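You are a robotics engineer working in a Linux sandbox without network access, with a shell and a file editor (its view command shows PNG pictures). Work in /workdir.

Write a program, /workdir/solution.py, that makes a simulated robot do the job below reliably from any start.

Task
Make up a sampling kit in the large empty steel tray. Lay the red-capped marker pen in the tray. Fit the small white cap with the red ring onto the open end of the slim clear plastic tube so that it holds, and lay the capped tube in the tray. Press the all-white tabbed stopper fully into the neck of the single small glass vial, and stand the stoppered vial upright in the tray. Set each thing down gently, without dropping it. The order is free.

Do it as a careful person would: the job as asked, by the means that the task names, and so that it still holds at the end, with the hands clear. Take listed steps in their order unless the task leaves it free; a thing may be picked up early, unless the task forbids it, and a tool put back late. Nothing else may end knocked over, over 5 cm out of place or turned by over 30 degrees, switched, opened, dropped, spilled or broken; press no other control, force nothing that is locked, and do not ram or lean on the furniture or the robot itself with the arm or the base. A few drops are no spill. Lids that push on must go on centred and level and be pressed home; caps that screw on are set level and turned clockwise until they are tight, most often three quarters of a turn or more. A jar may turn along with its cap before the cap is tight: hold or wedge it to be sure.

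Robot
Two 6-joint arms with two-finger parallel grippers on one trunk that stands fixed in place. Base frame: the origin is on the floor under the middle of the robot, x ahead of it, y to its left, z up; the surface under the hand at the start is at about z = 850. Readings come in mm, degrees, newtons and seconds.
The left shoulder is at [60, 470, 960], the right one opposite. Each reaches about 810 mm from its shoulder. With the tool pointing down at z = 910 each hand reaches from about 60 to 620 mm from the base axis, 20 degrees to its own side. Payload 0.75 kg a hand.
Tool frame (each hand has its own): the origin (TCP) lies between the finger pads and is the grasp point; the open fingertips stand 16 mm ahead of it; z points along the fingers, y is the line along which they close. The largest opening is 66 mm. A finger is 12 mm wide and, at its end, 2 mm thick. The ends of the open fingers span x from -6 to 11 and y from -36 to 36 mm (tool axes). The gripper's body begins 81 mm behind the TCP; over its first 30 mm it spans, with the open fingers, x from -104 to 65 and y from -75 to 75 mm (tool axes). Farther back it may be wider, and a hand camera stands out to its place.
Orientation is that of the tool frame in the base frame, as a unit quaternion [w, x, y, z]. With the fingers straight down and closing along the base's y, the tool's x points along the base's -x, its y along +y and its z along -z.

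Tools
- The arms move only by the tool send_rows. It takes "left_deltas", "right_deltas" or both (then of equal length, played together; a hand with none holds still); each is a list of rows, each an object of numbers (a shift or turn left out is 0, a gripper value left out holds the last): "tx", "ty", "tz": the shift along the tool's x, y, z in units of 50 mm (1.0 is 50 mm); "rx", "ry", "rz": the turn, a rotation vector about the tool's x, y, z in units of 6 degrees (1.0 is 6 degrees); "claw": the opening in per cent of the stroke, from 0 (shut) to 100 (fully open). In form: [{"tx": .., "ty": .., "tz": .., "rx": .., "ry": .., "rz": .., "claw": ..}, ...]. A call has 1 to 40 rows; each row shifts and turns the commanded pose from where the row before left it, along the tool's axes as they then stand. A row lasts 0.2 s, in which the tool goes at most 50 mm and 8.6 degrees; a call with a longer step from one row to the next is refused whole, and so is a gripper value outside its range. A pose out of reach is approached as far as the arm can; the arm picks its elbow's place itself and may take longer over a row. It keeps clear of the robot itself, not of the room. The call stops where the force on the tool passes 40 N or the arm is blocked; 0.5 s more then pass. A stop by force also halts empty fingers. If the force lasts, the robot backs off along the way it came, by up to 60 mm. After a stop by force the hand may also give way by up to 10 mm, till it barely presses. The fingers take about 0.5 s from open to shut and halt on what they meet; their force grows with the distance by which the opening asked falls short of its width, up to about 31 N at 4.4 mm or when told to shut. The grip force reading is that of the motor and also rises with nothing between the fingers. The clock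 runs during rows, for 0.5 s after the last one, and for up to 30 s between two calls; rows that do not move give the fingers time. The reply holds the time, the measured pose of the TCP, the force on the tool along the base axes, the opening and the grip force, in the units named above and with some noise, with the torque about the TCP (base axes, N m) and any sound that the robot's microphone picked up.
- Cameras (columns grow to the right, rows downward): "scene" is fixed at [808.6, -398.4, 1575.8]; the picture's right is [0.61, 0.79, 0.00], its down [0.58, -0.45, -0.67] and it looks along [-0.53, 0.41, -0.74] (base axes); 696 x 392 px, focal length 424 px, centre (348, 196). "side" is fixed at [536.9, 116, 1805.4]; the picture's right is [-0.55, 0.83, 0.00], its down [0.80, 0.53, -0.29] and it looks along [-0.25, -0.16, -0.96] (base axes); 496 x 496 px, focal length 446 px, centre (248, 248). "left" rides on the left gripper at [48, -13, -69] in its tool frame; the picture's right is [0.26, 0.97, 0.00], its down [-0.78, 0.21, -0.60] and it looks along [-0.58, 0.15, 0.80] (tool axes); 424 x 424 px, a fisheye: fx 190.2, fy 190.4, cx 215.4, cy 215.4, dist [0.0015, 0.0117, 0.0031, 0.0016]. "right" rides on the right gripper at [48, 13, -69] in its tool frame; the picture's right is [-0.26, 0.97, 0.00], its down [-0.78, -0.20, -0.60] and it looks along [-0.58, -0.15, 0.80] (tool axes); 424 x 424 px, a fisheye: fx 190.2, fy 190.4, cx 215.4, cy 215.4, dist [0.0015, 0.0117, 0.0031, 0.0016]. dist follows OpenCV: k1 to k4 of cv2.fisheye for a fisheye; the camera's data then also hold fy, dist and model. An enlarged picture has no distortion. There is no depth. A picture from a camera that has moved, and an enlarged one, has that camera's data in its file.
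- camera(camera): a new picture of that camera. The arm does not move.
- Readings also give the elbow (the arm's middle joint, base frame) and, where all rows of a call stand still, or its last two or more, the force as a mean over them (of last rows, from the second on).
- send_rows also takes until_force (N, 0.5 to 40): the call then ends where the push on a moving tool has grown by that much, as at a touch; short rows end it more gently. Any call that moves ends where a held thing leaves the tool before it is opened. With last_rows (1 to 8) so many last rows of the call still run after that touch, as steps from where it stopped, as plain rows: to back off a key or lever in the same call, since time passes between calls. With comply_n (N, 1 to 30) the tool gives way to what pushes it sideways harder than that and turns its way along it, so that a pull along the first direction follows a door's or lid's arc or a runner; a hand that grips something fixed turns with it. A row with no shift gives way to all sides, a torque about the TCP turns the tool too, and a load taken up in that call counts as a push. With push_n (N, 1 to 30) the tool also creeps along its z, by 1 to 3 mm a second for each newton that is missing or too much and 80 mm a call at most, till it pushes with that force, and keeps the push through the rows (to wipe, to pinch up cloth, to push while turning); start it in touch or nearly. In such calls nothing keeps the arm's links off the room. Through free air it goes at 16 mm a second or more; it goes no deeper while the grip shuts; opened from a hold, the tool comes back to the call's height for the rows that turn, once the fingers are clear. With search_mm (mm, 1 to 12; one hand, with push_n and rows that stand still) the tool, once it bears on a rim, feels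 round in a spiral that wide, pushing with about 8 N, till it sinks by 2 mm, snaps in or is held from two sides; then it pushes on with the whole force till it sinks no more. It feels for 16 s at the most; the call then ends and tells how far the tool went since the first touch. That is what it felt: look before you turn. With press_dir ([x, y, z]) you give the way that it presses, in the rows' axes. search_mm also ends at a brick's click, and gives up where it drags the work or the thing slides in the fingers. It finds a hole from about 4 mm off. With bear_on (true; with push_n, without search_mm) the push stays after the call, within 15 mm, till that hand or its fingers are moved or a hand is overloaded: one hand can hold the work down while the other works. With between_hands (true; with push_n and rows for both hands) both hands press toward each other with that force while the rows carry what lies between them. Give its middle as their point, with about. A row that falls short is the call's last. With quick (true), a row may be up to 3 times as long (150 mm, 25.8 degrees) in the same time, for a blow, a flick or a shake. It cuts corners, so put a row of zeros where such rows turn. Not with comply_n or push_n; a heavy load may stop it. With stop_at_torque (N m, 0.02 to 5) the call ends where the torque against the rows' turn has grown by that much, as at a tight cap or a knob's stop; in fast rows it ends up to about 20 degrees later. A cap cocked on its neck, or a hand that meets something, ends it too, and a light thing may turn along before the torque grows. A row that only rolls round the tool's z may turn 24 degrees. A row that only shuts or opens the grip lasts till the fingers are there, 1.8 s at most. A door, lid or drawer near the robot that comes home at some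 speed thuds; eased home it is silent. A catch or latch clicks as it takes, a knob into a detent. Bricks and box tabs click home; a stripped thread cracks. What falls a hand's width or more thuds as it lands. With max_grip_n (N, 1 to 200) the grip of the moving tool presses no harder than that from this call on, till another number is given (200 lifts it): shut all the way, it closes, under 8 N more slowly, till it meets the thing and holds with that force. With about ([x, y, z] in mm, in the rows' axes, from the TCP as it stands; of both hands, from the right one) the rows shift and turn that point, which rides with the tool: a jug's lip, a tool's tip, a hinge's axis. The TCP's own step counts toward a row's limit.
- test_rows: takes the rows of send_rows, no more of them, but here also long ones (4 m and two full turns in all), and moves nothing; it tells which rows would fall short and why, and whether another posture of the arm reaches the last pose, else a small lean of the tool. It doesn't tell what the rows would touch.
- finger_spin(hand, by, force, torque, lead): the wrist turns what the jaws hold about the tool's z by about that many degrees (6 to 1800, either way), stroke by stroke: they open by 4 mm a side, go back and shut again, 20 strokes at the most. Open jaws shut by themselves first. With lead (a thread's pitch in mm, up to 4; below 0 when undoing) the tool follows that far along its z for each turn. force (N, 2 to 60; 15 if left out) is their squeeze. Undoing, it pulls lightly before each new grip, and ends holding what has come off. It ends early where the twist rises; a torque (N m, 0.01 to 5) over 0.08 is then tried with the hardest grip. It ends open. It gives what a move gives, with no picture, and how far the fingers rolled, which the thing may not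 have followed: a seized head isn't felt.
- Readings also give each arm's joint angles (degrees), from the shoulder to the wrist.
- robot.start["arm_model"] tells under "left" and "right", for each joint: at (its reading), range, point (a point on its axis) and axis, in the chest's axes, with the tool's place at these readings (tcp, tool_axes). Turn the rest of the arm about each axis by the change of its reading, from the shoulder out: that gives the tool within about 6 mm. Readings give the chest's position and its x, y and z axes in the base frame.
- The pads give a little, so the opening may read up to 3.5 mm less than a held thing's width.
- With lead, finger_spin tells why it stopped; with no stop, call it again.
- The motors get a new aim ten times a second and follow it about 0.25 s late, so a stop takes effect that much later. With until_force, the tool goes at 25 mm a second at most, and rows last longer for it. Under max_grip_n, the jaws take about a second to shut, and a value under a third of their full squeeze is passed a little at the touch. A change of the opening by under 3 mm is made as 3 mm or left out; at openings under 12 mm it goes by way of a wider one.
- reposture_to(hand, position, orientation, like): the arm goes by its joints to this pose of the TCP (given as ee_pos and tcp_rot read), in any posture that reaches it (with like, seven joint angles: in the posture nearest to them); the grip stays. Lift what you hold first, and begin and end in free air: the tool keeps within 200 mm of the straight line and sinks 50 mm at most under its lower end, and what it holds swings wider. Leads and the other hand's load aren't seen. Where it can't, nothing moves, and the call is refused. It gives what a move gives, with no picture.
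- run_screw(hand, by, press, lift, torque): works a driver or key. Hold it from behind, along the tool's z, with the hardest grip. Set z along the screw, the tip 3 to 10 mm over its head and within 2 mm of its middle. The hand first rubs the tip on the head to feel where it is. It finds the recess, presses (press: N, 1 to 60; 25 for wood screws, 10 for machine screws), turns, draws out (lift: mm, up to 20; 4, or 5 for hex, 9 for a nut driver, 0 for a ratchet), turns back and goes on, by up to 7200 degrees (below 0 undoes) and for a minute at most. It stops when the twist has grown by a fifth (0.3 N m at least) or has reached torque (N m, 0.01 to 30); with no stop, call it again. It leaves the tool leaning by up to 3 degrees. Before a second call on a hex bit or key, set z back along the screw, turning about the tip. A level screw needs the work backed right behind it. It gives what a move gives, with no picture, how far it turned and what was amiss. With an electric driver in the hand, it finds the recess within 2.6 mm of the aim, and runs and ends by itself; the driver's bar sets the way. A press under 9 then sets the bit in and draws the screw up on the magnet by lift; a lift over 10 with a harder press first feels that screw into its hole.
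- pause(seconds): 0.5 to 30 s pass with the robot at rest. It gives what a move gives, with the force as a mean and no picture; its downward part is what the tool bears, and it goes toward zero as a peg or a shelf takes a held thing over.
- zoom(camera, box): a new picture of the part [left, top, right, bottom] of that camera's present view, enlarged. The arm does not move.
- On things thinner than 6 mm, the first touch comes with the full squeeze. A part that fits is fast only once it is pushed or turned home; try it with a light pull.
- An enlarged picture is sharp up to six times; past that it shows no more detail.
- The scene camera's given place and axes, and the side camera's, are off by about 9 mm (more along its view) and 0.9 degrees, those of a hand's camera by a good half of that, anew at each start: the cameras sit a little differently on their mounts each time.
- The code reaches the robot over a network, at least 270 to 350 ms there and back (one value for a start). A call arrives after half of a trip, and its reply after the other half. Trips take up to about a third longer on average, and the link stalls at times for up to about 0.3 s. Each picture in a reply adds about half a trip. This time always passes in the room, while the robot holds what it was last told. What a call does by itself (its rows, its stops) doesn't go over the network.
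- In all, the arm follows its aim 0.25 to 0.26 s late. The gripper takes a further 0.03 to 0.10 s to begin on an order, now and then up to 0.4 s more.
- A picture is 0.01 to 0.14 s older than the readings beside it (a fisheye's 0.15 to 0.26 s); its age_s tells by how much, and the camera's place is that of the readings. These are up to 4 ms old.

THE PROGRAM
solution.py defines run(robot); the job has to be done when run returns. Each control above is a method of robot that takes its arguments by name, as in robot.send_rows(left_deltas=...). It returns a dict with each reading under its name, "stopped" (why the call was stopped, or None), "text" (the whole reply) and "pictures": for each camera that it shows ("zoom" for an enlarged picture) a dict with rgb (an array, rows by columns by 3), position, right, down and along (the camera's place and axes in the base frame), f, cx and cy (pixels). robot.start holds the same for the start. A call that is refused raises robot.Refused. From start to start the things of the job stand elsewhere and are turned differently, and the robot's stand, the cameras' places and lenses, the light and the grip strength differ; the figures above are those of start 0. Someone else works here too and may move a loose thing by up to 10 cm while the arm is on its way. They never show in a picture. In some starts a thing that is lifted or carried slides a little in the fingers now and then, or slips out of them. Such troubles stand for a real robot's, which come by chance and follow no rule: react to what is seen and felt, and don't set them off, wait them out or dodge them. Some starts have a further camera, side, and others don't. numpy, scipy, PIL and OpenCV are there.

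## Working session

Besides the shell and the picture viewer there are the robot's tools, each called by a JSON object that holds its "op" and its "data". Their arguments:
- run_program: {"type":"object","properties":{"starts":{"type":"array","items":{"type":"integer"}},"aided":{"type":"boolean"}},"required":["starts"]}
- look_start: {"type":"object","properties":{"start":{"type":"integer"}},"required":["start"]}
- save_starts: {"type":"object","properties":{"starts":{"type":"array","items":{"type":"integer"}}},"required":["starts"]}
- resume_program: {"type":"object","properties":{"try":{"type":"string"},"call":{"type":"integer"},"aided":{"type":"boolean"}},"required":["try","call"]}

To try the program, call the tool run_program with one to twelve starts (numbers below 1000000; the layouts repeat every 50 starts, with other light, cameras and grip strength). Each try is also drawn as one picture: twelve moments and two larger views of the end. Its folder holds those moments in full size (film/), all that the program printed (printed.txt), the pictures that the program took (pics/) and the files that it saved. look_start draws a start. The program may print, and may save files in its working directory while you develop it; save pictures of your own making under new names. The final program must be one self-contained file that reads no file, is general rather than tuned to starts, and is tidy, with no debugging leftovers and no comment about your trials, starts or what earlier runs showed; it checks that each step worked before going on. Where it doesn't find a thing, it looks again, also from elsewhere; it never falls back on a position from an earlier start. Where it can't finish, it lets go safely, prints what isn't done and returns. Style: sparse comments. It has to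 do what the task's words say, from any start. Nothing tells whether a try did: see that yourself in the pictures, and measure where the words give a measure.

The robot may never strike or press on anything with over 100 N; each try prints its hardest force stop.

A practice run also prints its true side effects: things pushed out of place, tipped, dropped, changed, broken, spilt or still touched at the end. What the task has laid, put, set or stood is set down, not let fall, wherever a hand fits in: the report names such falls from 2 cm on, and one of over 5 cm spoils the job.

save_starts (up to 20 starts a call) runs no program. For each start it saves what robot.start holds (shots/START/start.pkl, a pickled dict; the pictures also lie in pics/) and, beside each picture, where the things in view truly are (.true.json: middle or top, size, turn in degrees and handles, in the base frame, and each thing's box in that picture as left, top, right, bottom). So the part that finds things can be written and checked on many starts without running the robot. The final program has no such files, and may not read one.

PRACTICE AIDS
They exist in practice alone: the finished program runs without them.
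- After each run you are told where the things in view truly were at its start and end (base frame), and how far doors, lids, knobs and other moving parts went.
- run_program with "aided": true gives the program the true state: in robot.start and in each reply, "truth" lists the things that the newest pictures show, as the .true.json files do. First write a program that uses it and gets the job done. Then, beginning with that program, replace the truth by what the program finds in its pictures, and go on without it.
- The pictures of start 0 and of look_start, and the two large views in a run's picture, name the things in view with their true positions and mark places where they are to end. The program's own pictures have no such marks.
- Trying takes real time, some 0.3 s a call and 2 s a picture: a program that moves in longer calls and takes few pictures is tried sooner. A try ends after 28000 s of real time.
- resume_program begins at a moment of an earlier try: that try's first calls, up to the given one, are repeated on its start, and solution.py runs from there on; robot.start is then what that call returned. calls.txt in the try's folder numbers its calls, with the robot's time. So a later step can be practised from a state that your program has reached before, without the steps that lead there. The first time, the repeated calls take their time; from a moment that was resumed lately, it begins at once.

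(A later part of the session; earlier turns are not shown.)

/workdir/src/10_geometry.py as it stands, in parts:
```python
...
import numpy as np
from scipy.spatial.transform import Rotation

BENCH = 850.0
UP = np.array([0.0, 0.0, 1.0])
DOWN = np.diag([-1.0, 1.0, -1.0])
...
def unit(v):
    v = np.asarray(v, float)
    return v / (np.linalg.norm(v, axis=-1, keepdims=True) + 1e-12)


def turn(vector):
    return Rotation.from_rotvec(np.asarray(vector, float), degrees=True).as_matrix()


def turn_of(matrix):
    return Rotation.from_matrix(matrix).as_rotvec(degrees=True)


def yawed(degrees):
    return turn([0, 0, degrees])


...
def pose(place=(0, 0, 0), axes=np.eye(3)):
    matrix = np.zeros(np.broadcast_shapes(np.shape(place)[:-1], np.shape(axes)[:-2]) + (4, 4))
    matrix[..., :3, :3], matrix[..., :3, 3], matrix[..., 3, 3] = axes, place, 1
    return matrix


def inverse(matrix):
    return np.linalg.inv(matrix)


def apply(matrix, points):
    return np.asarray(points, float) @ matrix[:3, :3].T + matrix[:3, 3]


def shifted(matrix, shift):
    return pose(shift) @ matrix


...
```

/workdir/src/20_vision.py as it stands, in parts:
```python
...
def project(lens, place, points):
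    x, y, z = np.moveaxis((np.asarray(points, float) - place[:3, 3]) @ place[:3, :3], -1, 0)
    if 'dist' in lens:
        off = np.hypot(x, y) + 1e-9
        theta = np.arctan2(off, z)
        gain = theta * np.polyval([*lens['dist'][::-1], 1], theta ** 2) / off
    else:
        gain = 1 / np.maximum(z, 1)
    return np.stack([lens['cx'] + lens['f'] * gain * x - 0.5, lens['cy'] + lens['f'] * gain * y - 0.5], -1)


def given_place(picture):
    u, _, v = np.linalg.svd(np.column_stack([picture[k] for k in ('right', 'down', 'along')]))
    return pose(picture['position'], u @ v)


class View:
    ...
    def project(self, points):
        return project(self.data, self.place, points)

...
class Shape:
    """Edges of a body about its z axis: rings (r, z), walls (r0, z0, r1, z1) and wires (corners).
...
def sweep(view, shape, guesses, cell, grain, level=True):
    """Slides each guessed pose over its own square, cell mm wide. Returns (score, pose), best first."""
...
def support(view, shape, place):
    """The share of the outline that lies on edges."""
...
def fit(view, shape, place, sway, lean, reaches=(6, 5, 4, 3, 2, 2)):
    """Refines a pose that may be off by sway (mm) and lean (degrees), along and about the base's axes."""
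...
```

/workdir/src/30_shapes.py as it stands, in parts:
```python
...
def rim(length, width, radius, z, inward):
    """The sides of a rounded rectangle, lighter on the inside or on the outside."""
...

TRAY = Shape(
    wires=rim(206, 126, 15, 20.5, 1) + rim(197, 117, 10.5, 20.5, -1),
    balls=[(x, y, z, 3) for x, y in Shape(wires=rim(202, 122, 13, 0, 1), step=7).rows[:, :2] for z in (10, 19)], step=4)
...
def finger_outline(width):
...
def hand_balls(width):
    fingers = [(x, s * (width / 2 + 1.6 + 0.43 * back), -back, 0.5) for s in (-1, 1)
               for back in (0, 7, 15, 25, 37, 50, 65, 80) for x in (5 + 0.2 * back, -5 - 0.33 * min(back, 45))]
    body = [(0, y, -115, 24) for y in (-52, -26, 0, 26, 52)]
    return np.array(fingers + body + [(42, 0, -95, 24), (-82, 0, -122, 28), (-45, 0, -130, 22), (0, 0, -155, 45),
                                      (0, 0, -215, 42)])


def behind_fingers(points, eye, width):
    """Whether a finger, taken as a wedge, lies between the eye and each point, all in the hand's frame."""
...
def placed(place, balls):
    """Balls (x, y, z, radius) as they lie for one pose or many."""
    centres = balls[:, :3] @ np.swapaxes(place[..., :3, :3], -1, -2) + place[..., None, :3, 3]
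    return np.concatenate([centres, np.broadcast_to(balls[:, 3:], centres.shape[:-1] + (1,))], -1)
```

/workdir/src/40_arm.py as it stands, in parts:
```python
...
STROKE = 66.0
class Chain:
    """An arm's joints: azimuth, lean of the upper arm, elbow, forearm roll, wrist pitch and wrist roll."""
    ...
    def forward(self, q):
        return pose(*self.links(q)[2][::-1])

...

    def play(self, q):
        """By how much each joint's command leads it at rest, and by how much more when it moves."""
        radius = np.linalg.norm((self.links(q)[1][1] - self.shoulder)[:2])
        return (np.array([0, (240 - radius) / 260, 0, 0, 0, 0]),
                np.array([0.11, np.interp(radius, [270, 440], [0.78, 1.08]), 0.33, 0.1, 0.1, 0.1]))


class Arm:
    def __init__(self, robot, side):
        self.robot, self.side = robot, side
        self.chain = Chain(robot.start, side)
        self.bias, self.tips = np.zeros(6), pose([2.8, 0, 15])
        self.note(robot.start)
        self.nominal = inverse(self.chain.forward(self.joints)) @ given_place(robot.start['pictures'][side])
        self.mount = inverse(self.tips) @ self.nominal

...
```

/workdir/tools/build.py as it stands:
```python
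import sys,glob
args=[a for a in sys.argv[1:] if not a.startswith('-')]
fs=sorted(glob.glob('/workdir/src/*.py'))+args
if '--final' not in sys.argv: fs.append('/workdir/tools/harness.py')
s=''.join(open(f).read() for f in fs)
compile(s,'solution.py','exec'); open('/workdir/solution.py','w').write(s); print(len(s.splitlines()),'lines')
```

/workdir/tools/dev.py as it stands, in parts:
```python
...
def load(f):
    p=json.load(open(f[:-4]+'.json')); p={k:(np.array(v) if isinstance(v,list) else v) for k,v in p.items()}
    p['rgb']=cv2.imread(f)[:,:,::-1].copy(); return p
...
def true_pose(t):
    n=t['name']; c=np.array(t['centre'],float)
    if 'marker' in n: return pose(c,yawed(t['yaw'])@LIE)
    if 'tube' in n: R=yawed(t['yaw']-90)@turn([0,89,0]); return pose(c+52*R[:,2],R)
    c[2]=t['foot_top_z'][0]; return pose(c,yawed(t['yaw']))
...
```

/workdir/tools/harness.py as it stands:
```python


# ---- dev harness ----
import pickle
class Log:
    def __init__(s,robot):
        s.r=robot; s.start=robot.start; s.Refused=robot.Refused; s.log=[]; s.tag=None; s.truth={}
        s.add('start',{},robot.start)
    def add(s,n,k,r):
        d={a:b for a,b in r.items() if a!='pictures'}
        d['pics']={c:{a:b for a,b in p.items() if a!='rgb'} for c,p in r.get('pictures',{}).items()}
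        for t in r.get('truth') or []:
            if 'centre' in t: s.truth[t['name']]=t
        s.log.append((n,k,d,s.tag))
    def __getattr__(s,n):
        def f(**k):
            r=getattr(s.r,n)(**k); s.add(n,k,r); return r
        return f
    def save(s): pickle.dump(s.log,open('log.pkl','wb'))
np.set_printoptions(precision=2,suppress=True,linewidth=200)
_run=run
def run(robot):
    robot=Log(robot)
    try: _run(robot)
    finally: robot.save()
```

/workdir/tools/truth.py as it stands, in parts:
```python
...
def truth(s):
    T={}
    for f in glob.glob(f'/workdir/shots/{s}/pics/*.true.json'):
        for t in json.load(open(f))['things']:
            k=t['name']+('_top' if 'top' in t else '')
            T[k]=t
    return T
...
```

View /workdir/v/a.png

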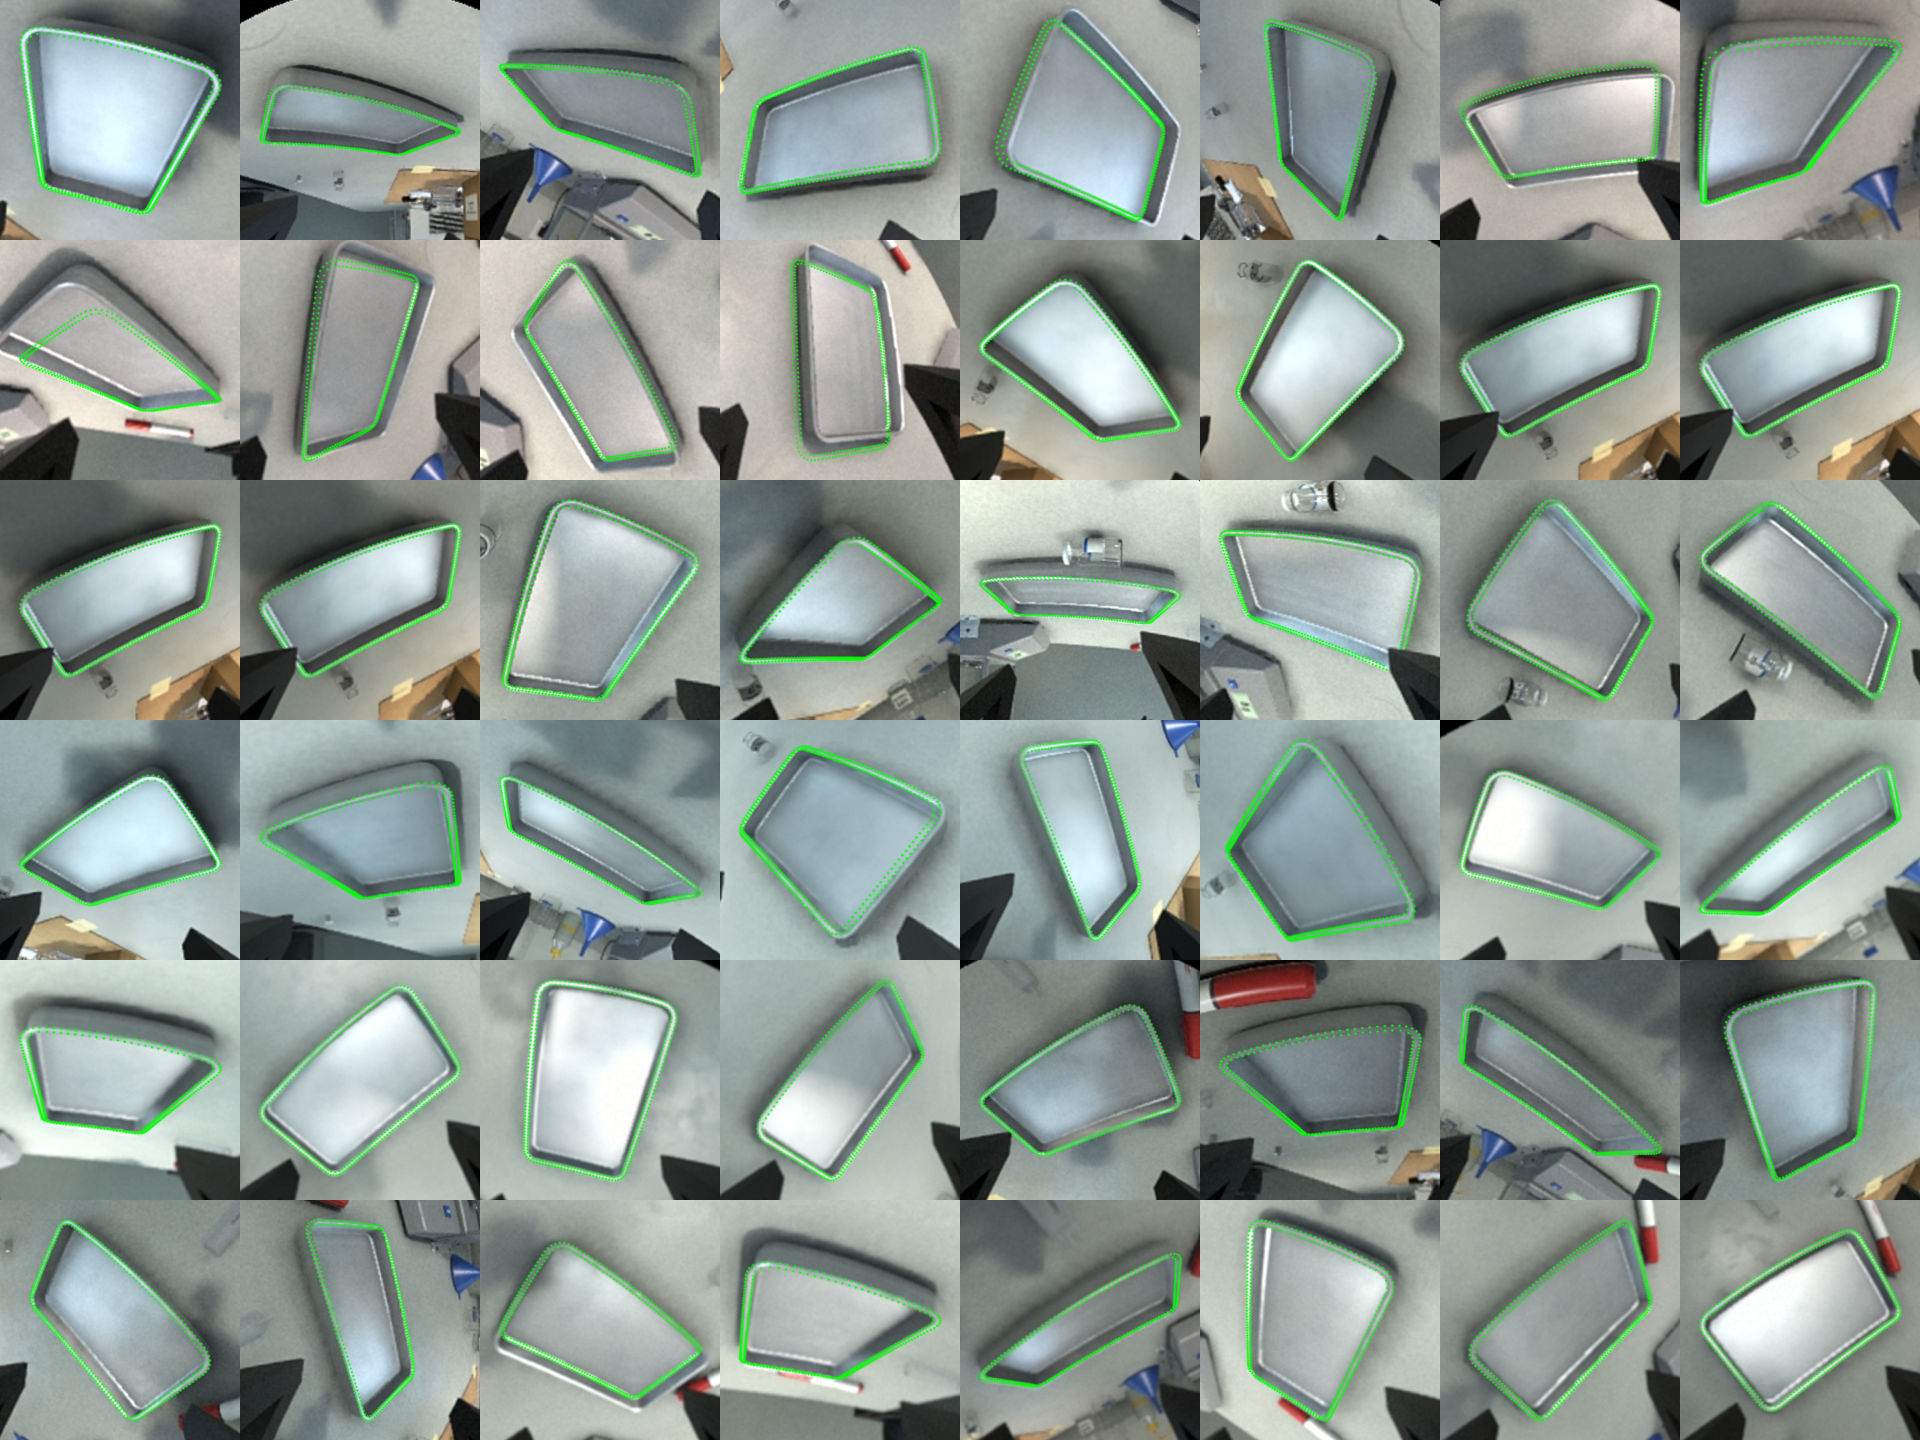

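```bash
cd /workdir && python3 - <<'EOF'
s=open('/workdir/src/30_shapes.py').read()
s=s.replace('''TRAY = Shape(
    wires=rim(206, 126, 15, 20.5, 1) + rim(197, 117, 10.5, 20.5, -1),''','''class Dish(Shape):
    def hides(self, points, eye):
        at_rim = points + (eye - points) * (20.5 - points[:, 2:]) / (eye[2] - points[:, 2:])
        return (points[:, 2] < 10) & np.any(abs(at_rim[:, :2]) > [97, 57], 1)


TRAY = Dish(
    wires=rim(206, 126, 15, 20.5, 1) + rim(197, 117, 10.5, 20.5, -1) + rim(196, 116, 10, 2.5, 1),''')
open('/workdir/src/30_shapes.py','w').write(s)
s=open('/workdir/src/10_geometry.py').read()
s=s.replace("from scipy.spatial.transform","from scipy.ndimage import maximum_filter1d\nfrom scipy.optimize import least_squares\nfrom scipy.spatial.transform")
s=s.replace("    return turn([0, 0, degrees])","    return turn(np.multiply.outer(degrees, UP))")
open('/workdir/src/10_geometry.py','w').write(s)
s=open('/workdir/src/40_arm.py').read()
s=s[:s.index('class Arm')]+'''class Trouble(Exception):
    pass


class Arm:
    # How far the true joints (degrees), fingertips (mm) and camera axes (degrees) may be from those read.
    DOUBT = np.array([2.5, 2.5, 2.5, 4, 3, 4, 1.5, 1.5, 1.5, 0.6, 0.6, 0.6])

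    def __init__(self, robot, side, things):
        self.robot, self.side, self.things = robot, side, things
        self.chain, self.lens = Chain(robot.start, side), robot.start['pictures'][side]
        self.errors, self.load, self.held = np.zeros(12), None, None
        self.note(robot.start)
        self.nominal = inverse(self.chain.forward(self.joints)) @ given_place(self.lens)
        self.mount = inverse(self.tips(self.errors)) @ self.nominal

    def note(self, reply):
        axes = Rotation.from_quat(np.roll(reply[self.side + '_tcp_rot'], -1)).as_matrix()
        self.joints = self.chain.solve(pose(reply[self.side + '_ee_pos'], axes))
        self.width = reply[self.side + '_width']
        self.force = np.array(reply.get(self.side + '_mean force', reply[self.side + '_force']))

    @staticmethod
    def tips(errors):
        return pose(errors[6:9] + [2.8, 0, 15], turn(errors[9:]))

    def hand_at(self, joints, errors=None):
        errors = self.errors if errors is None else errors
        return self.chain.forward(joints + errors[:6]) @ self.tips(errors)

    def joints_for(self, hand):
        return self.chain.solve(hand @ inverse(self.tips(self.errors))) - self.errors[:6]

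    @property
    def hand(self):
        return self.hand_at(self.joints)

    def send(self, rows, **options):
        for first in range(0, len(rows), 40):
            reply = self.robot.send_rows(**{self.side + '_deltas': rows[first:first + 40]}, **options)
            self.note(reply)
            if reply['stopped']:
                break
        return reply

    def rows(self, aims):
        """Rows through these joint angles, starting at the first, with long steps divided."""
        aims = np.array(aims)
        while True:
            places = self.chain.forward(aims)
            steps = inverse(places[:-1]) @ places[1:]
            shifts, turns = steps[:, :3, 3] / 50, turn_of(steps[:, :3, :3]) / 6
            long = np.flatnonzero((np.linalg.norm(shifts, axis=1) > 0.85) | (np.linalg.norm(turns, axis=1) > 1.35))
            if not len(long):
                return [dict(zip(('tx', 'ty', 'tz', 'rx', 'ry', 'rz'), row))
                        for row in np.hstack([shifts, turns]).tolist()]
            aims = np.insert(aims, long + 1, (aims[long] + aims[long + 1]) / 2, 0)

    def follow(self, path):
        """Leads each joint by its friction's play, then eases off so that the next move starts from slack."""
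        aims = [self.joints + self.chain.play(self.joints)[0]]
        for before, q in zip([self.joints, *path], path):
            sag, play = self.chain.play(q)
            aims.append(q + sag + play * np.clip((q - before) / 0.1, -1, 1))
        reply = self.send(self.rows(aims + aims[-1:] * 3 + [q + sag]))
        if reply['stopped']:
            raise Trouble(f'the {self.side} arm stopped: {reply["stopped"]}')

    def straight(self, goal, step):
        start = self.hand
        shift, rotation = goal[:3, 3] - start[:3, 3], turn_of(goal[:3, :3] @ start[:3, :3].T)
        count = int(max(np.linalg.norm(shift) / step, np.linalg.norm(rotation) / 4)) + 1
        share = np.arange(1, count + 1)[:, None] / count
        return self.joints_for(pose(start[:3, 3] + share * shift, turn(share * rotation) @ start[:3, :3]))

    def reach(self, goal, within=None, step=15):
        for _ in range(4):
            self.follow(self.straight(goal, step))
            if within is None or np.linalg.norm(self.hand[:3, 3] - goal[:3, 3]) < within:
                break

    def obstacles(self, *spared):
        return np.vstack([[0, 0, 0, 0]] + [placed(thing.place, thing.shape.balls) for thing in self.things
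                                           if thing.place is not None and thing not in (self.load, *spared)])

    def travel(self, goal, level=65):
        """Up, across by the joints and down, with hand and load this high over the bench and clear of things."""
        end = self.joints_for(goal)
        hands = self.hand_at(np.linspace(self.joints, end, int(abs(end - self.joints).max() / 3.5) + 2))
        balls, others = hand_balls(self.width), self.obstacles()
        if self.load:
            balls = np.vstack([balls, placed(self.held, self.load.shape.balls)])
        balls = placed(hands, balls)[:, :, None]
        near = np.linalg.norm(balls[..., :2] - others[:, :2], axis=-1) < balls[..., 3] + others[:, 3] + 30
        floor = np.maximum(near * (others[:, 2] + others[:, 3] + 14), BENCH + level)
        lift = maximum_filter1d((floor - balls[..., 2] + balls[..., 3]).max((1, 2)).clip(0), 3)
        hands = shifted(hands, np.outer(lift, UP))
        if lift[0] > 3:
            self.reach(hands[0], step=20)
        self.follow(self.joints_for(hands[1:]))
        if lift[-1] > 3:
            self.reach(goal)

    def park(self):
        goal = pose([270, 0.85 * self.chain.shoulder[1], BENCH + 220], DOWN)
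        if np.linalg.norm(self.hand[:3, 3] - goal[:3, 3]) > 40:
            self.travel(goal, 100)

    def open(self, width, **options):
        return self.send([{'claw': 100 * width / STROKE}] * 3, **options)

    def view(self, point=None, radius=None):
        """The hand camera's whole picture, or an enlarged one of this ball."""
        if point is None:
            picture = self.robot.camera(camera=self.side)['pictures'][self.side]
        else:
            picture = enlarged(self.robot, self.side, self.lens, self.hand @ self.mount, point, radius)
        self.joints = self.chain.solve(given_place(picture) @ inverse(self.nominal))
        back, eye, width = inverse(self.hand), self.mount[:3, 3], self.width
        return View(picture, self.hand @ self.mount, lambda points: behind_fingers(apply(back, points), eye, width))


def enlarged(robot, camera, lens, place, point, radius):
    size = np.array(lens['rgb'].shape[1::-1])
    half = np.clip(lens['f'] * np.arctan2(radius, np.linalg.norm(point - place[:3, 3])), size[1] / 12, size[1] / 2)
    middle = np.clip(project(lens, place, point), half, size - half)
    return robot.zoom(camera=camera, box=[round(v) for v in (*middle - half, *middle + half)])['pictures']['zoom']
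'''
open('/workdir/src/40_arm.py','w').write(s)
s=open('/workdir/src/20_vision.py').read()
s=s.replace('''    x, y, z = np.moveaxis((np.asarray(points, float) - place[:3, 3]) @ place[:3, :3], -1, 0)''','''    x, y, z = np.moveaxis((np.asarray(points, float) - place[:3, 3]) @ place[:3, :3], -1, 0)''')
s+='''

def best_fit(view, shape, places, sway, lean, reaches=(6, 5, 4, 3, 2, 2)):
    """Support and pose of the best of the fits from these poses."""
    fits = [fit(view, shape, place, sway, lean, reaches) for place in places]
    return max(((support(view, shape, place), place) for place in fits), key=lambda item: item[0], default=(0, None))
'''
open('/workdir/src/20_vision.py','w').write(s)
EOF
cat > src/50_calibration.py <<'EOF'


# Calibration: the fingertips tell where a hand's camera sits, and looks at the tray tell the joints' errors.

RANDOM = np.random.default_rng(0)
CORNERS = np.array([(x, y, 20.5) for x in (-100, 100) for y in (-60, 60)])


def grid(*axes):
    return np.stack(np.meshgrid(*axes, indexing='ij'), -1).reshape(-1, len(axes))


def learn_fingers(arm):
    picture = arm.view(arm.hand[:3, 3], 52).data
    view, shape = View(picture, arm.mount), finger_outline(arm.width)
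    guesses = pose(grid(range(-12, 13, 8), range(-12, 13, 8), range(-18, 19, 3)))
    score, place = best_fit(view, shape, [p for _, p in sweep(view, shape, guesses, 8, 0.7)[:6]], 10, 0.05,
                            (10, 8, 6, 4, 3, 2))
    if score > 0.6:
        arm.mount = pose(-place[:3, 3]) @ arm.mount
    return score > 0.6


class Calibration:
    def __init__(self, arm, tray):
        self.arm, self.tray, self.seen = arm, tray.place, []
        self.doubt = np.concatenate([arm.DOUBT, [12, 12, 2]])
        self.errors, self.spread = np.zeros(15), np.diag(self.doubt ** 2)

    def tray_at(self, errors):
        return shifted(self.tray @ pose(axes=yawed(errors[14])), [*errors[12:14], 0])

    def relative(self, joints, errors):
        """The tray in the camera's frame."""
        return inverse(self.arm.hand_at(joints, errors[:12]) @ self.arm.mount) @ self.tray_at(errors)

    @staticmethod
    def corners(relative, scale=1.0):
        return placed(relative, np.column_stack([CORNERS * [scale, scale, 1], [0] * 4]))[..., :3]

    def postures(self):
        """Joint angles from which the whole tray shows well."""
        arm, count = self.arm, 6000
        place = RANDOM.uniform([220, -330, BENCH + 110], [560, 330, BENCH + 230], (count, 3))
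        axes = turn(RANDOM.uniform(-50, 50, (count, 3)) * [1, 1, 0]) @ yawed(RANDOM.uniform(-180, 180, count)) @ DOWN
        hands = pose(place, axes)
        joints, balls = arm.joints_for(hands), placed(hands, hand_balls(STROKE))
        sight = (hands @ arm.mount)[:, :3, 3] - self.tray[:3, 3]
        good = (arm.chain.allows(joints, 8) & ((balls[..., 2] - balls[..., 3]).min(1) > BENCH + 100)
                & (sight[:, 2] > 0.6 * np.linalg.norm(sight, axis=1)) & (np.linalg.norm(sight, axis=1) < 400))
        joints = joints[good]
        corners = self.corners(self.relative(joints, self.errors), 1.1)
        hidden = behind_fingers(apply(arm.mount, corners), arm.mount[:3, 3], STROKE)
        return joints[(unit(corners)[..., 2].min(1) > 0.6) & (hidden.sum(1) < 1) & (unit(corners)[..., 1].max(1) < 0.5)]

    def next_posture(self):
        joints = self.postures()
        corners = self.corners(self.relative(joints, self.errors))
        distance = np.linalg.norm(corners, axis=2, keepdims=True)
        slopes = np.stack([(unit(self.corners(self.relative(joints, self.errors + 0.1 * step))) - unit(corners))
                           * 10 * distance / (0.6 + distance / 400) for step in np.eye(15)], -1).reshape(-1, 12, 15)
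        gain = np.linalg.slogdet(np.eye(15) + self.spread @ np.swapaxes(slopes, 1, 2) @ slopes)[1]
        return joints[np.argmax(gain + RANDOM.uniform(0, 0.5, len(gain)))]

    def sight(self, joints, picture):
        eye, mount = np.eye(4), self.arm.mount
        view = View(picture, eye, lambda points: behind_fingers(apply(mount, points), mount[:3, 3], STROKE))
        guesses = [self.relative(joints, e) for e in RANDOM.multivariate_normal(self.errors, 2 * self.spread, 200)]
        found = [place for _, place in sweep(view, TRAY, guesses, 40, 2, level=False)[:8]]
        return best_fit(view, TRAY, found, 15, 6, (5, 4, 3, 3, 2, 2, 1.5))

    def solve(self):
        joints, found = (np.array(column) for column in zip(*self.seen))
        corners = self.corners(found)
        distance = np.linalg.norm(corners, axis=2, keepdims=True)

        def misses(errors):
            off = (unit(self.corners(self.relative(joints, errors))) - unit(corners)) * distance / (0.6 + distance / 400)
            return np.concatenate([np.ravel(off / (1 + (off ** 2).sum((1, 2), keepdims=True) / 30) ** 0.25),
                                   errors / self.doubt])

        result = least_squares(misses, self.errors)
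        self.errors, self.spread = result.x, inverse(result.jac.T @ result.jac)
        self.arm.errors = self.errors[:12]
        return result.fun[:-15].reshape(-1, 12)
EOF
python3 - <<'EOF'
s=open('/workdir/src/40_arm.py').read()
s=s.replace('''    def play(self, q):''','''    def allows(self, q, margin=0):
        return np.all((q > self.LOW + margin) & (q < self.HIGH - margin), -1)

    def play(self, q):''')
open('/workdir/src/40_arm.py','w').write(s)
EOF
cat > exp/e4.py <<'EOF'

class Thing:
    def __init__(self,name,shape,place=None): self.name,self.shape,self.place=name,shape,place
def run(robot):
    arms=[Arm(robot,h,[]) for h in ('left','right')]
    for a in arms: a.park()
    robot.tag=('survey',)
    for cam in ('scene','side'):
        if cam not in robot.start['pictures']: continue
        lens=robot.camera(camera=cam)['pictures'][cam]
        px=project(lens,given_place(lens),grid([190,640],[-340,350],[850]))
        size=np.array(lens['rgb'].shape[1::-1]); lo,hi=px.min(0).clip(0,size),px.max(0).clip(0,size)
        print(cam,lo,hi)
        if cam=='side': continue
        t=size/3
        for u in np.linspace(lo[0],hi[0]-t[0],int(np.ceil((hi[0]-lo[0]-30)/(t[0]-30)))):
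            for v in np.linspace(lo[1],hi[1]-t[1],int(np.ceil((hi[1]-lo[1]-25)/(t[1]-25)))):
                u,v=max(u,0),max(v,0)
                robot.zoom(camera=cam,box=[int(u),int(v),int(u+t[0]),int(v+t[1])])
    t=robot.truth['steel instrument tray']; tray=Thing('tray',TRAY,pose([*t['centre'][:2],850],yawed(t['yaw'])))
    for a in arms:
        robot.tag=('fingers',a.side); m=a.mount; print(a.side,learn_fingers(a),a.mount[:3,3]-m[:3,3])
        c=Calibration(a,tray)
        for k in range(7):
            robot.tag=('tray',a.side)
            a.travel(a.hand_at(c.next_posture()),100)
            pic=a.view().data
            s,p=c.sight(a.joints,pic)
            if s>0.5: c.seen.append((a.joints,p)); r=c.solve()
            print(round(s,2),end=' ')
        print('\n',c.errors,np.sqrt((r**2).sum(1)/8))
        a.park()
EOF
python3 tools/build.py exp/e4.py && python3 - <<'EOF'
import sys; sys.path.insert(0,'/workdir/tools')
from dev import *
import truth
class Thing: pass
for s in range(0,30,2):
    st=truth.start(s); t=Thing(); t.place=true_pose(truth.truth(s)['steel instrument tray'])
    class Rb: start=st
    out=[]
    for h in('left','right'):
        a=Arm(Rb,h,[]); c=Calibration(a,t); t0=time.time(); out+=[len(c.postures()),c.next_posture().round(),round(time.time()-t0,2)]
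    print(s,t.place[:2,3],*out)
EOF
```

```text
699 lines
0 [542. -21.] 65 [ -44.   43.   55.  -10.   52. -137.] 0.06 86 [ 66.  45.  49. -41.  65.  84.] 0.04
2 [543. -82.] 51 [ -65.   53.   43.   47.   45. -130.] 0.04 106 [ 55.  39.  62. -42.  58. -58.] 0.05
4 [500.  42.] 95 [ -59.   35.   69.   31.   45. -100.] 0.05 75 [ 69.  39.  62. -44.  60.  63.] 0.04
6 [503.  63.] 135 [ -45.   42.   50.   -8.   80. -106.] 0.05 63 [ 38.  43.  55.  20.  53. 153.] 0.04
8 [495.  33.] 106 [-54.  29.  78.  16.  42. -56.] 0.05 89 [ 33.  37.  70.  48.  43. 156.] 0.04
10 [476.  -1.] 94 [-54.  40.  54.   0.  68. -27.] 0.05 90 [ 39.  24.  85.  37.  47. -60.] 0.05
12 [ 429. -113.] 53 [-37.  48.  44. -33.  79.  -8.] 0.04 162 [ 21.  47.  55.  54. 103.   1.] 0.05
14 [464. -40.] 70 [-67.  40.  54.  18.  68. -20.] 0.05 121 [ 60.  43.  50. -19.  84. -66.] 0.05
16 [458. -15.] 83 [-26.  40.  60. -38.  71.  55.] 0.05 113 [37. 46. 48. 31. 81. 58.] 0.05
18 [485. -52.] 93 [-38.  43.  52. -31.  60. -34.] 0.04 113 [ 28.  24.  86.  39.  53. -51.] 0.05
20 [568. -73.] 44 [-45.  39.  57.   5.  48.  11.] 0.04 79 [ 29.  22.  88.  29.  34. -75.] 0.05
22 [ 433. -194.] 39 [-62.  44.  52. -12.  44.  27.] 0.04 158 [ 54.  22.  84. -23.  75.  42.] 0.05
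24 [ 504. -137.] 42 [-64.  38.  70.  56.  31.  14.] 0.04 110 [  9.  44.  56.  42.  95. -98.] 0.05
26 [517.  68.] 96 [-64.  35.  71.  50.  75. -36.] 0.05 55 [  68.   48.   46.  -38.   65. -155.] 0.04
28 [568.  29.] 83 [-48.  35.  64.  15.  60.  18.] 0.04 52 [ 49.  48.  45. -15.  56. -86.] 0.04
```

```bash
cd /workdir && python3 - <<'EOF'
s=open('/workdir/src/50_calibration.py').read()
s=s.replace('''        good = (arm.chain.allows(joints, 8) & ((balls[..., 2] - balls[..., 3]).min(1) > BENCH + 100)
''','''        good = (arm.chain.allows(joints, 8) & ((balls[..., 2] - balls[..., 3]).min(1) > BENCH + 100)
                & ((balls[..., 0] + balls[..., 3]).max(1) < 590)
''')
open('/workdir/src/50_calibration.py','w').write(s)
EOF
python3 tools/build.py exp/e4.py
```

```text
700 lines
```

{"op": "run_program", "data": {"starts": [0,2,4,7,16,21], "aided": true}}

```text
start 0: the program ran to its end; ended at 187 s after 49 calls; force stops 0; side effects: none; picture: runs/011_start0/film.png
truly, at the start (base frame, mm): marker pen middle [444.0, 230.0, 859.0], turned 2.0 degrees; steel instrument tray top [542.0, -21.0, 851.0], turned -36.0 degrees; plastic reservoir tube middle [348.0, 72.0, 859.0], turned -91.0 degrees; white tabbed stopper middle [356.0, -288.0, 860.0], turned 42.0 degrees; vial neck top [453.0, -295.0, 882.0], turned -68.0 degrees; empty glass vial middle [453.0, -295.0, 872.0], turned -68.0 degrees; red-ringed cap middle [300.0, -50.0, 864.0], turned -90.0 degrees; steel instrument tray middle [542.0, -21.0, 861.0], turned -36.0 degrees
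truly, at the end (base frame, mm): marker pen middle [444.0, 230.0, 859.0], turned 2.0 degrees; steel instrument tray top [542.0, -21.0, 851.0], turned -36.0 degrees; plastic reservoir tube middle [348.0, 72.0, 859.0], turned -91.0 degrees; white tabbed stopper middle [356.0, -288.0, 860.0], turned 42.0 degrees; vial neck top [453.0, -295.0, 882.0], turned -68.0 degrees; empty glass vial middle [453.0, -295.0, 872.0], turned -68.0 degrees; red-ringed cap middle [300.0, -50.0, 864.0], turned -90.0 degrees
truly, parts that move: lab balance tare button slides from 0 (shut) to 2 (open) mm: -0 at the start, -0 to -0 on the way, -0 at the end; lab balance side door slides from 0 (shut) to 108 (open) mm: 0 at the start, 0 to 0 on the way, 0 at the end; front carton flap turns from 0 (shut) to 180 (open) degrees: 104 at the start, 104 to 104 on the way, 104 at the end
scene [189.1  119.15] [568.8 392. ]
side [ 44.73 149.25] [427.42 496.  ]
left True [ 1.08 -0.29  1.02]
0.74 0.74 0.89 0.68 0.72 0.87 0.8 
 [ 1.22 -0.06 -0.39 -4.29 -0.43 -1.86  1.01  1.24  2.15  0.49  0.09 -0.05  3.   -4.34 -0.48] [2.06 0.53 0.56 0.42 0.55 0.55 0.48]
right True [-8.94 -5.28  8.43]
0.84 0.54 0.7 0.54 0.69 0.69 0.58 
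 [ 2.08  0.49  0.16 -7.08  1.83 -3.18 -0.51 -0.69  0.11 -0.21  0.28 -0.07 -6.47 -8.06 -0.85] [0.6  0.49 0.6  0.75 0.54 0.65 0.39]

start 2: the program ran to its end; ended at 176 s after 46 calls; force stops 0; side effects: none; picture: runs/011_start2/film.png
truly, at the start (base frame, mm): marker pen middle [369.0, 187.0, 859.0], turned 74.0 degrees; steel instrument tray top [543.0, -82.0, 851.0], turned -178.0 degrees; plastic reservoir tube middle [298.0, 22.0, 859.0], turned -91.0 degrees; white tabbed stopper middle [209.0, -147.0, 860.0], turned -162.0 degrees; vial neck top [485.0, -190.0, 882.0], turned 76.0 degrees; empty glass vial middle [485.0, -190.0, 872.0], turned 76.0 degrees; red-ringed cap middle [250.0, -100.0, 864.0], turned -90.0 degrees; steel instrument tray middle [543.0, -82.0, 861.0], turned -178.0 degrees
truly, at the end (base frame, mm): marker pen middle [369.0, 187.0, 859.0], turned 74.0 degrees; steel instrument tray top [543.0, -82.0, 851.0], turned -178.0 degrees; plastic reservoir tube middle [298.0, 22.0, 859.0], turned -91.0 degrees; white tabbed stopper middle [209.0, -147.0, 860.0], turned -162.0 degrees; vial neck top [485.0, -190.0, 882.0], turned 76.0 degrees; empty glass vial middle [485.0, -190.0, 872.0], turned 76.0 degrees; red-ringed cap middle [250.0, -100.0, 864.0], turned -90.0 degrees
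truly, parts that move: lab balance tare button slides from 0 (shut) to 2 (open) mm: -0 at the start, -0 to -0 on the way, -0 at the end; lab balance side door slides from 0 (shut) to 108 (open) mm: 0 at the start, 0 to 0 on the way, 0 at the end; front carton flap turns from 0 (shut) to 180 (open) degrees: 104 at the start, 104 to 104 on the way, 104 at the end
scene [160.8  168.87] [573.45 363.74]
side [  7.39 171.25] [451.63 496.  ]
left True [-2.32 -0.38  3.82]
0.77 0.77 0.74 0.77 0.79 0.74 0.79 
 [ 0.14 -0.26  0.1  -1.15 -1.08 -1.3   0.95 -0.42  1.47  0.07  0.12 -0.03  1.4  -1.65 -0.08] [0.36 0.19 0.52 0.21 0.4  0.41 0.46]
right True [ 1.32 -1.1  -3.01]
0.73 0.89 0.79 0.58 0.57 0.75 0.57 
 [ 0.06  0.36 -0.33  0.55 -1.72  0.63  0.34  0.7   0.39  0.23  0.17  0.01  4.5   2.28  0.28] [0.27 0.38 0.33 0.45 0.45 0.33 0.62]

start 4: the program ran to its end; ended at 154 s after 44 calls; force stops 0; side effects: none; picture: runs/011_start4/film.png
truly, at the start (base frame, mm): marker pen middle [242.0, 224.0, 859.0], turned -52.0 degrees; steel instrument tray top [500.0, 42.0, 851.0], turned -28.0 degrees; plastic reservoir tube middle [298.0, 72.0, 859.0], turned -91.0 degrees; white tabbed stopper middle [289.0, -27.0, 860.0], turned -12.0 degrees; vial neck top [265.0, -256.0, 882.0], turned -12.0 degrees; empty glass vial middle [265.0, -256.0, 872.0], turned -12.0 degrees; red-ringed cap middle [250.0, -50.0, 864.0], turned -90.0 degrees; steel instrument tray middle [500.0, 42.0, 861.0], turned -28.0 degrees
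truly, at the end (base frame, mm): marker pen middle [242.0, 224.0, 859.0], turned -52.0 degrees; steel instrument tray top [500.0, 42.0, 851.0], turned -28.0 degrees; plastic reservoir tube middle [298.0, 72.0, 859.0], turned -91.0 degrees; white tabbed stopper middle [289.0, -27.0, 860.0], turned -12.0 degrees; vial neck top [265.0, -256.0, 882.0], turned -12.0 degrees; empty glass vial middle [265.0, -256.0, 872.0], turned -12.0 degrees; red-ringed cap middle [250.0, -50.0, 864.0], turned -90.0 degrees
truly, parts that move: lab balance tare button slides from 0 (shut) to 2 (open) mm: -0 at the start, -0 to -0 on the way, -0 at the end; lab balance side door slides from 0 (shut) to 108 (open) mm: 0 at the start, 0 to 0 on the way, 0 at the end; front carton flap turns from 0 (shut) to 180 (open) degrees: 104 at the start, 104 to 104 on the way, 104 at the end; back carton flap turns from 0 (shut) to 180 (open) degrees: 104 at the start, 104 to 104 on the way, 104 at the end
scene [ 97.31 193.96] [462.25 392.  ]
side [120.93 183.14] [496. 496.]
left True [-5.52  3.78  0.69]
0.77 0.67 0.81 0.87 0.71 0.62 0.69 
 [ 0.01  0.12 -0.12 -0.23 -0.69  2.64  0.62  0.66  0.86 -0.17 -0.3   0.05  1.43 -0.11 -0.28] [0.47 0.34 0.36 0.46 0.3  0.52 0.29]
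right True [-2.54  2.63 -2.73]
0.74 0.74 0.72 0.64 0.53 0.66 0.86 
 [ 1.44  0.83 -0.87 -2.62 -2.17  1.34 -1.91  0.75  2.89 -0.46  0.36  0.02  4.34 -1.19  0.41] [0.47 0.55 0.4  0.62 0.56 0.38 0.33]

start 7: the program ran to its end; ended at 180 s after 51 calls; force stops 0; side effects: none; picture: runs/011_start7/film.png
truly, at the start (base frame, mm): marker pen middle [233.0, 206.0, 859.0], turned -119.0 degrees; steel instrument tray top [464.0, -89.0, 851.0], turned 88.0 degrees; plastic reservoir tube middle [298.0, 72.0, 859.0], turned -91.0 degrees; white tabbed stopper middle [275.0, -314.0, 860.0], turned 69.0 degrees; vial neck top [412.0, -277.0, 882.0], turned 9.0 degrees; empty glass vial middle [412.0, -277.0, 872.0], turned 9.0 degrees; red-ringed cap middle [250.0, -50.0, 864.0], turned -90.0 degrees; steel instrument tray middle [464.0, -89.0, 861.0], turned 88.0 degrees
truly, at the end (base frame, mm): marker pen middle [233.0, 206.0, 859.0], turned -119.0 degrees; steel instrument tray top [464.0, -89.0, 851.0], turned 88.0 degrees; plastic reservoir tube middle [298.0, 72.0, 859.0], turned -91.0 degrees; white tabbed stopper middle [275.0, -314.0, 860.0], turned 69.0 degrees; vial neck top [412.0, -277.0, 882.0], turned 9.0 degrees; empty glass vial middle [412.0, -277.0, 872.0], turned 9.0 degrees; red-ringed cap middle [250.0, -50.0, 864.0], turned -90.0 degrees; steel instrument tray middle [464.0, -89.0, 861.0], turned 88.0 degrees
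truly, parts that move: lab balance tare button slides from 0 (shut) to 2 (open) mm: -0 at the start, -0 to -0 on the way, -0 at the end; lab balance side door slides from 0 (shut) to 108 (open) mm: 0 at the start, 0 to 0 on the way, 0 at the end; front carton flap turns from 0 (shut) to 180 (open) degrees: 104 at the start, 104 to 104 on the way, 104 at the end; back carton flap turns from 0 (shut) to 180 (open) degrees: 104 at the start, 104 to 104 on the way, 104 at the end
scene [ 93.54 194.49] [672.68 392.  ]
side [75.86 72.47] [412.89 299.98]
left True [ 1.12  1.17 -3.06]
0.61 0.72 0.77 0.89 0.72 0.82 0.67 
 [ 0.41 -0.15  0.31 -0.3   1.28  1.26  0.17 -0.71  0.18 -0.23 -0.18  0.03 -2.77  3.14 -0.13] [1.66 0.32 0.32 0.57 0.4  0.44 0.77]
right True [-0.92  1.58  0.43]
0.67 0.72 0.73 0.76 0.7 0.74 0.64 
 [-0.09  0.28 -0.33  2.07 -2.55 -0.5   0.57  0.14  0.64  0.2  -0.23 -0.01  6.32  4.9   0.27] [0.41 0.13 1.22 0.36 0.51 0.69 0.68]

start 16: the program ran to its end; ended at 183 s after 52 calls; force stops 0; side effects: none; picture: runs/011_start16/film.png
truly, at the start (base frame, mm): marker pen middle [409.0, 133.0, 859.0], turned -13.0 degrees; steel instrument tray top [458.0, -15.0, 851.0], turned -92.0 degrees; plastic reservoir tube middle [298.0, 22.0, 859.0], turned -91.0 degrees; white tabbed stopper middle [301.0, -226.0, 860.0], turned -34.0 degrees; vial neck top [487.0, -230.0, 882.0], turned -56.0 degrees; empty glass vial middle [487.0, -230.0, 872.0], turned -56.0 degrees; red-ringed cap middle [250.0, -100.0, 864.0], turned -90.0 degrees; steel instrument tray middle [458.0, -15.0, 861.0], turned -92.0 degrees; top drawer middle [471.0, -20.0, 693.0], slid to 0.0 (shut 0.0, open 455.0); lab balance tare button middle [691.0, 120.0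, 911.0], slid to -0.0 (shut 0.0, open 2.0)
truly, at the end (base frame, mm): marker pen middle [409.0, 133.0, 859.0], turned -13.0 degrees; steel instrument tray top [458.0, -15.0, 851.0], turned -92.0 degrees; plastic reservoir tube middle [298.0, 22.0, 859.0], turned -91.0 degrees; white tabbed stopper middle [301.0, -226.0, 860.0], turned -34.0 degrees; vial neck top [487.0, -230.0, 882.0], turned -56.0 degrees; empty glass vial middle [487.0, -230.0, 872.0], turned -56.0 degrees; red-ringed cap middle [250.0, -100.0, 864.0], turned -90.0 degrees
truly, parts that move: top drawer slides from 0 (shut) to 455 (open) mm: 0 at the start, 0 to 0 on the way, 0 at the end; lab balance tare button slides from 0 (shut) to 2 (open) mm: -0 at the start, -0 to -0 on the way, -0 at the end; lab balance side door slides from 0 (shut) to 108 (open) mm: 0 at the start, 0 to 0 on the way, 0 at the end; front carton flap turns from 0 (shut) to 180 (open) degrees: 104 at the start, 104 to 104 on the way, 104 at the end; back carton flap turns from 0 (shut) to 180 (open) degrees: 104 at the start, 104 to 104 on the way, 104 at the end
scene [158.31 112.17] [596.03 392.  ]
side [ 20.69 128.8 ] [496. 496.]
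left True [-4.1  -2.76  5.04]
0.79 0.83 0.75 0.7 0.64 0.66 0.74 
 [-0.32  0.11  0.2   1.14 -0.09 -2.12  0.12 -0.08  0.8   0.17  0.43 -0.05 -1.42  2.23  0.11] [0.29 0.11 0.41 0.31 0.47 0.3  0.32]
right True [ 3.4   1.82 -1.52]
0.77 0.68 0.72 0.58 0.58 0.82 0.67 
 [-0.06  0.27 -0.2  -0.27  0.84 -2.13  0.23  0.81  0.46 -0.22 -0.28 -0.05 -1.82 -1.85 -0.  ] [0.77 0.56 0.54 1.1  0.55 0.4  0.3 ]

start 21: the program ran to its end; ended at 176 s after 50 calls; force stops 0; side effects: none; picture: runs/011_start21/film.png
truly, at the start (base frame, mm): marker pen middle [282.0, 325.0, 859.0], turned -133.0 degrees; steel instrument tray top [486.0, 88.0, 851.0], turned 51.0 degrees; plastic reservoir tube middle [298.0, 122.0, 859.0], turned -91.0 degrees; white tabbed stopper middle [234.0, -51.0, 860.0], turned -86.0 degrees; vial neck top [405.0, -174.0, 882.0], turned 20.0 degrees; empty glass vial middle [405.0, -174.0, 872.0], turned 20.0 degrees; red-ringed cap middle [250.0, 0.0, 864.0], turned -90.0 degrees; steel instrument tray middle [486.0, 88.0, 861.0], turned 51.0 degrees
truly, at the end (base frame, mm): marker pen middle [282.0, 325.0, 859.0], turned -133.0 degrees; steel instrument tray top [486.0, 88.0, 851.0], turned 51.0 degrees; plastic reservoir tube middle [298.0, 122.0, 859.0], turned -91.0 degrees; white tabbed stopper middle [234.0, -51.0, 860.0], turned -86.0 degrees; vial neck top [405.0, -174.0, 882.0], turned 20.0 degrees; empty glass vial middle [405.0, -174.0, 872.0], turned 20.0 degrees; steel instrument tray middle [486.0, 88.0, 861.0], turned 51.0 degrees
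truly, parts that move: lab balance side door slides from 0 (shut) to 108 (open) mm: 0 at the start, 0 to 0 on the way, 0 at the end; lab balance tare button slides from 0 (shut) to 2 (open) mm: -0 at the start, -0 to -0 on the way, -0 at the end; front carton flap turns from 0 (shut) to 180 (open) degrees: 104 at the start, 104 to 104 on the way, 104 at the end
scene [ 28.03 171.49] [514.61 392.  ]
side [0.   9.34] [343.93 412.49]
left True [-4.75  1.93 -1.59]
0.73 0.71 0.83 0.7 0.63 0.7 0.74 
 [-0.48  0.06  0.17  2.28  0.26 -2.21 -0.04 -0.57  1.56  0.04 -0.37 -0.05 -1.86  4.44 -0.27] [0.34 0.24 0.33 0.31 0.32 0.23 0.33]
right True [ 8.19  1.72 -8.98]
0.68 0.62 0.65 0.67 0.64 0.83 0.7 
 [ 1.8   0.12  0.03 -4.43 -1.77  0.83  0.07  1.69  0.67  0.79 -0.42  0.01  2.47 -0.96 -0.28] [1.21 0.4  0.44 0.31 0.4  0.48 0.46]
```

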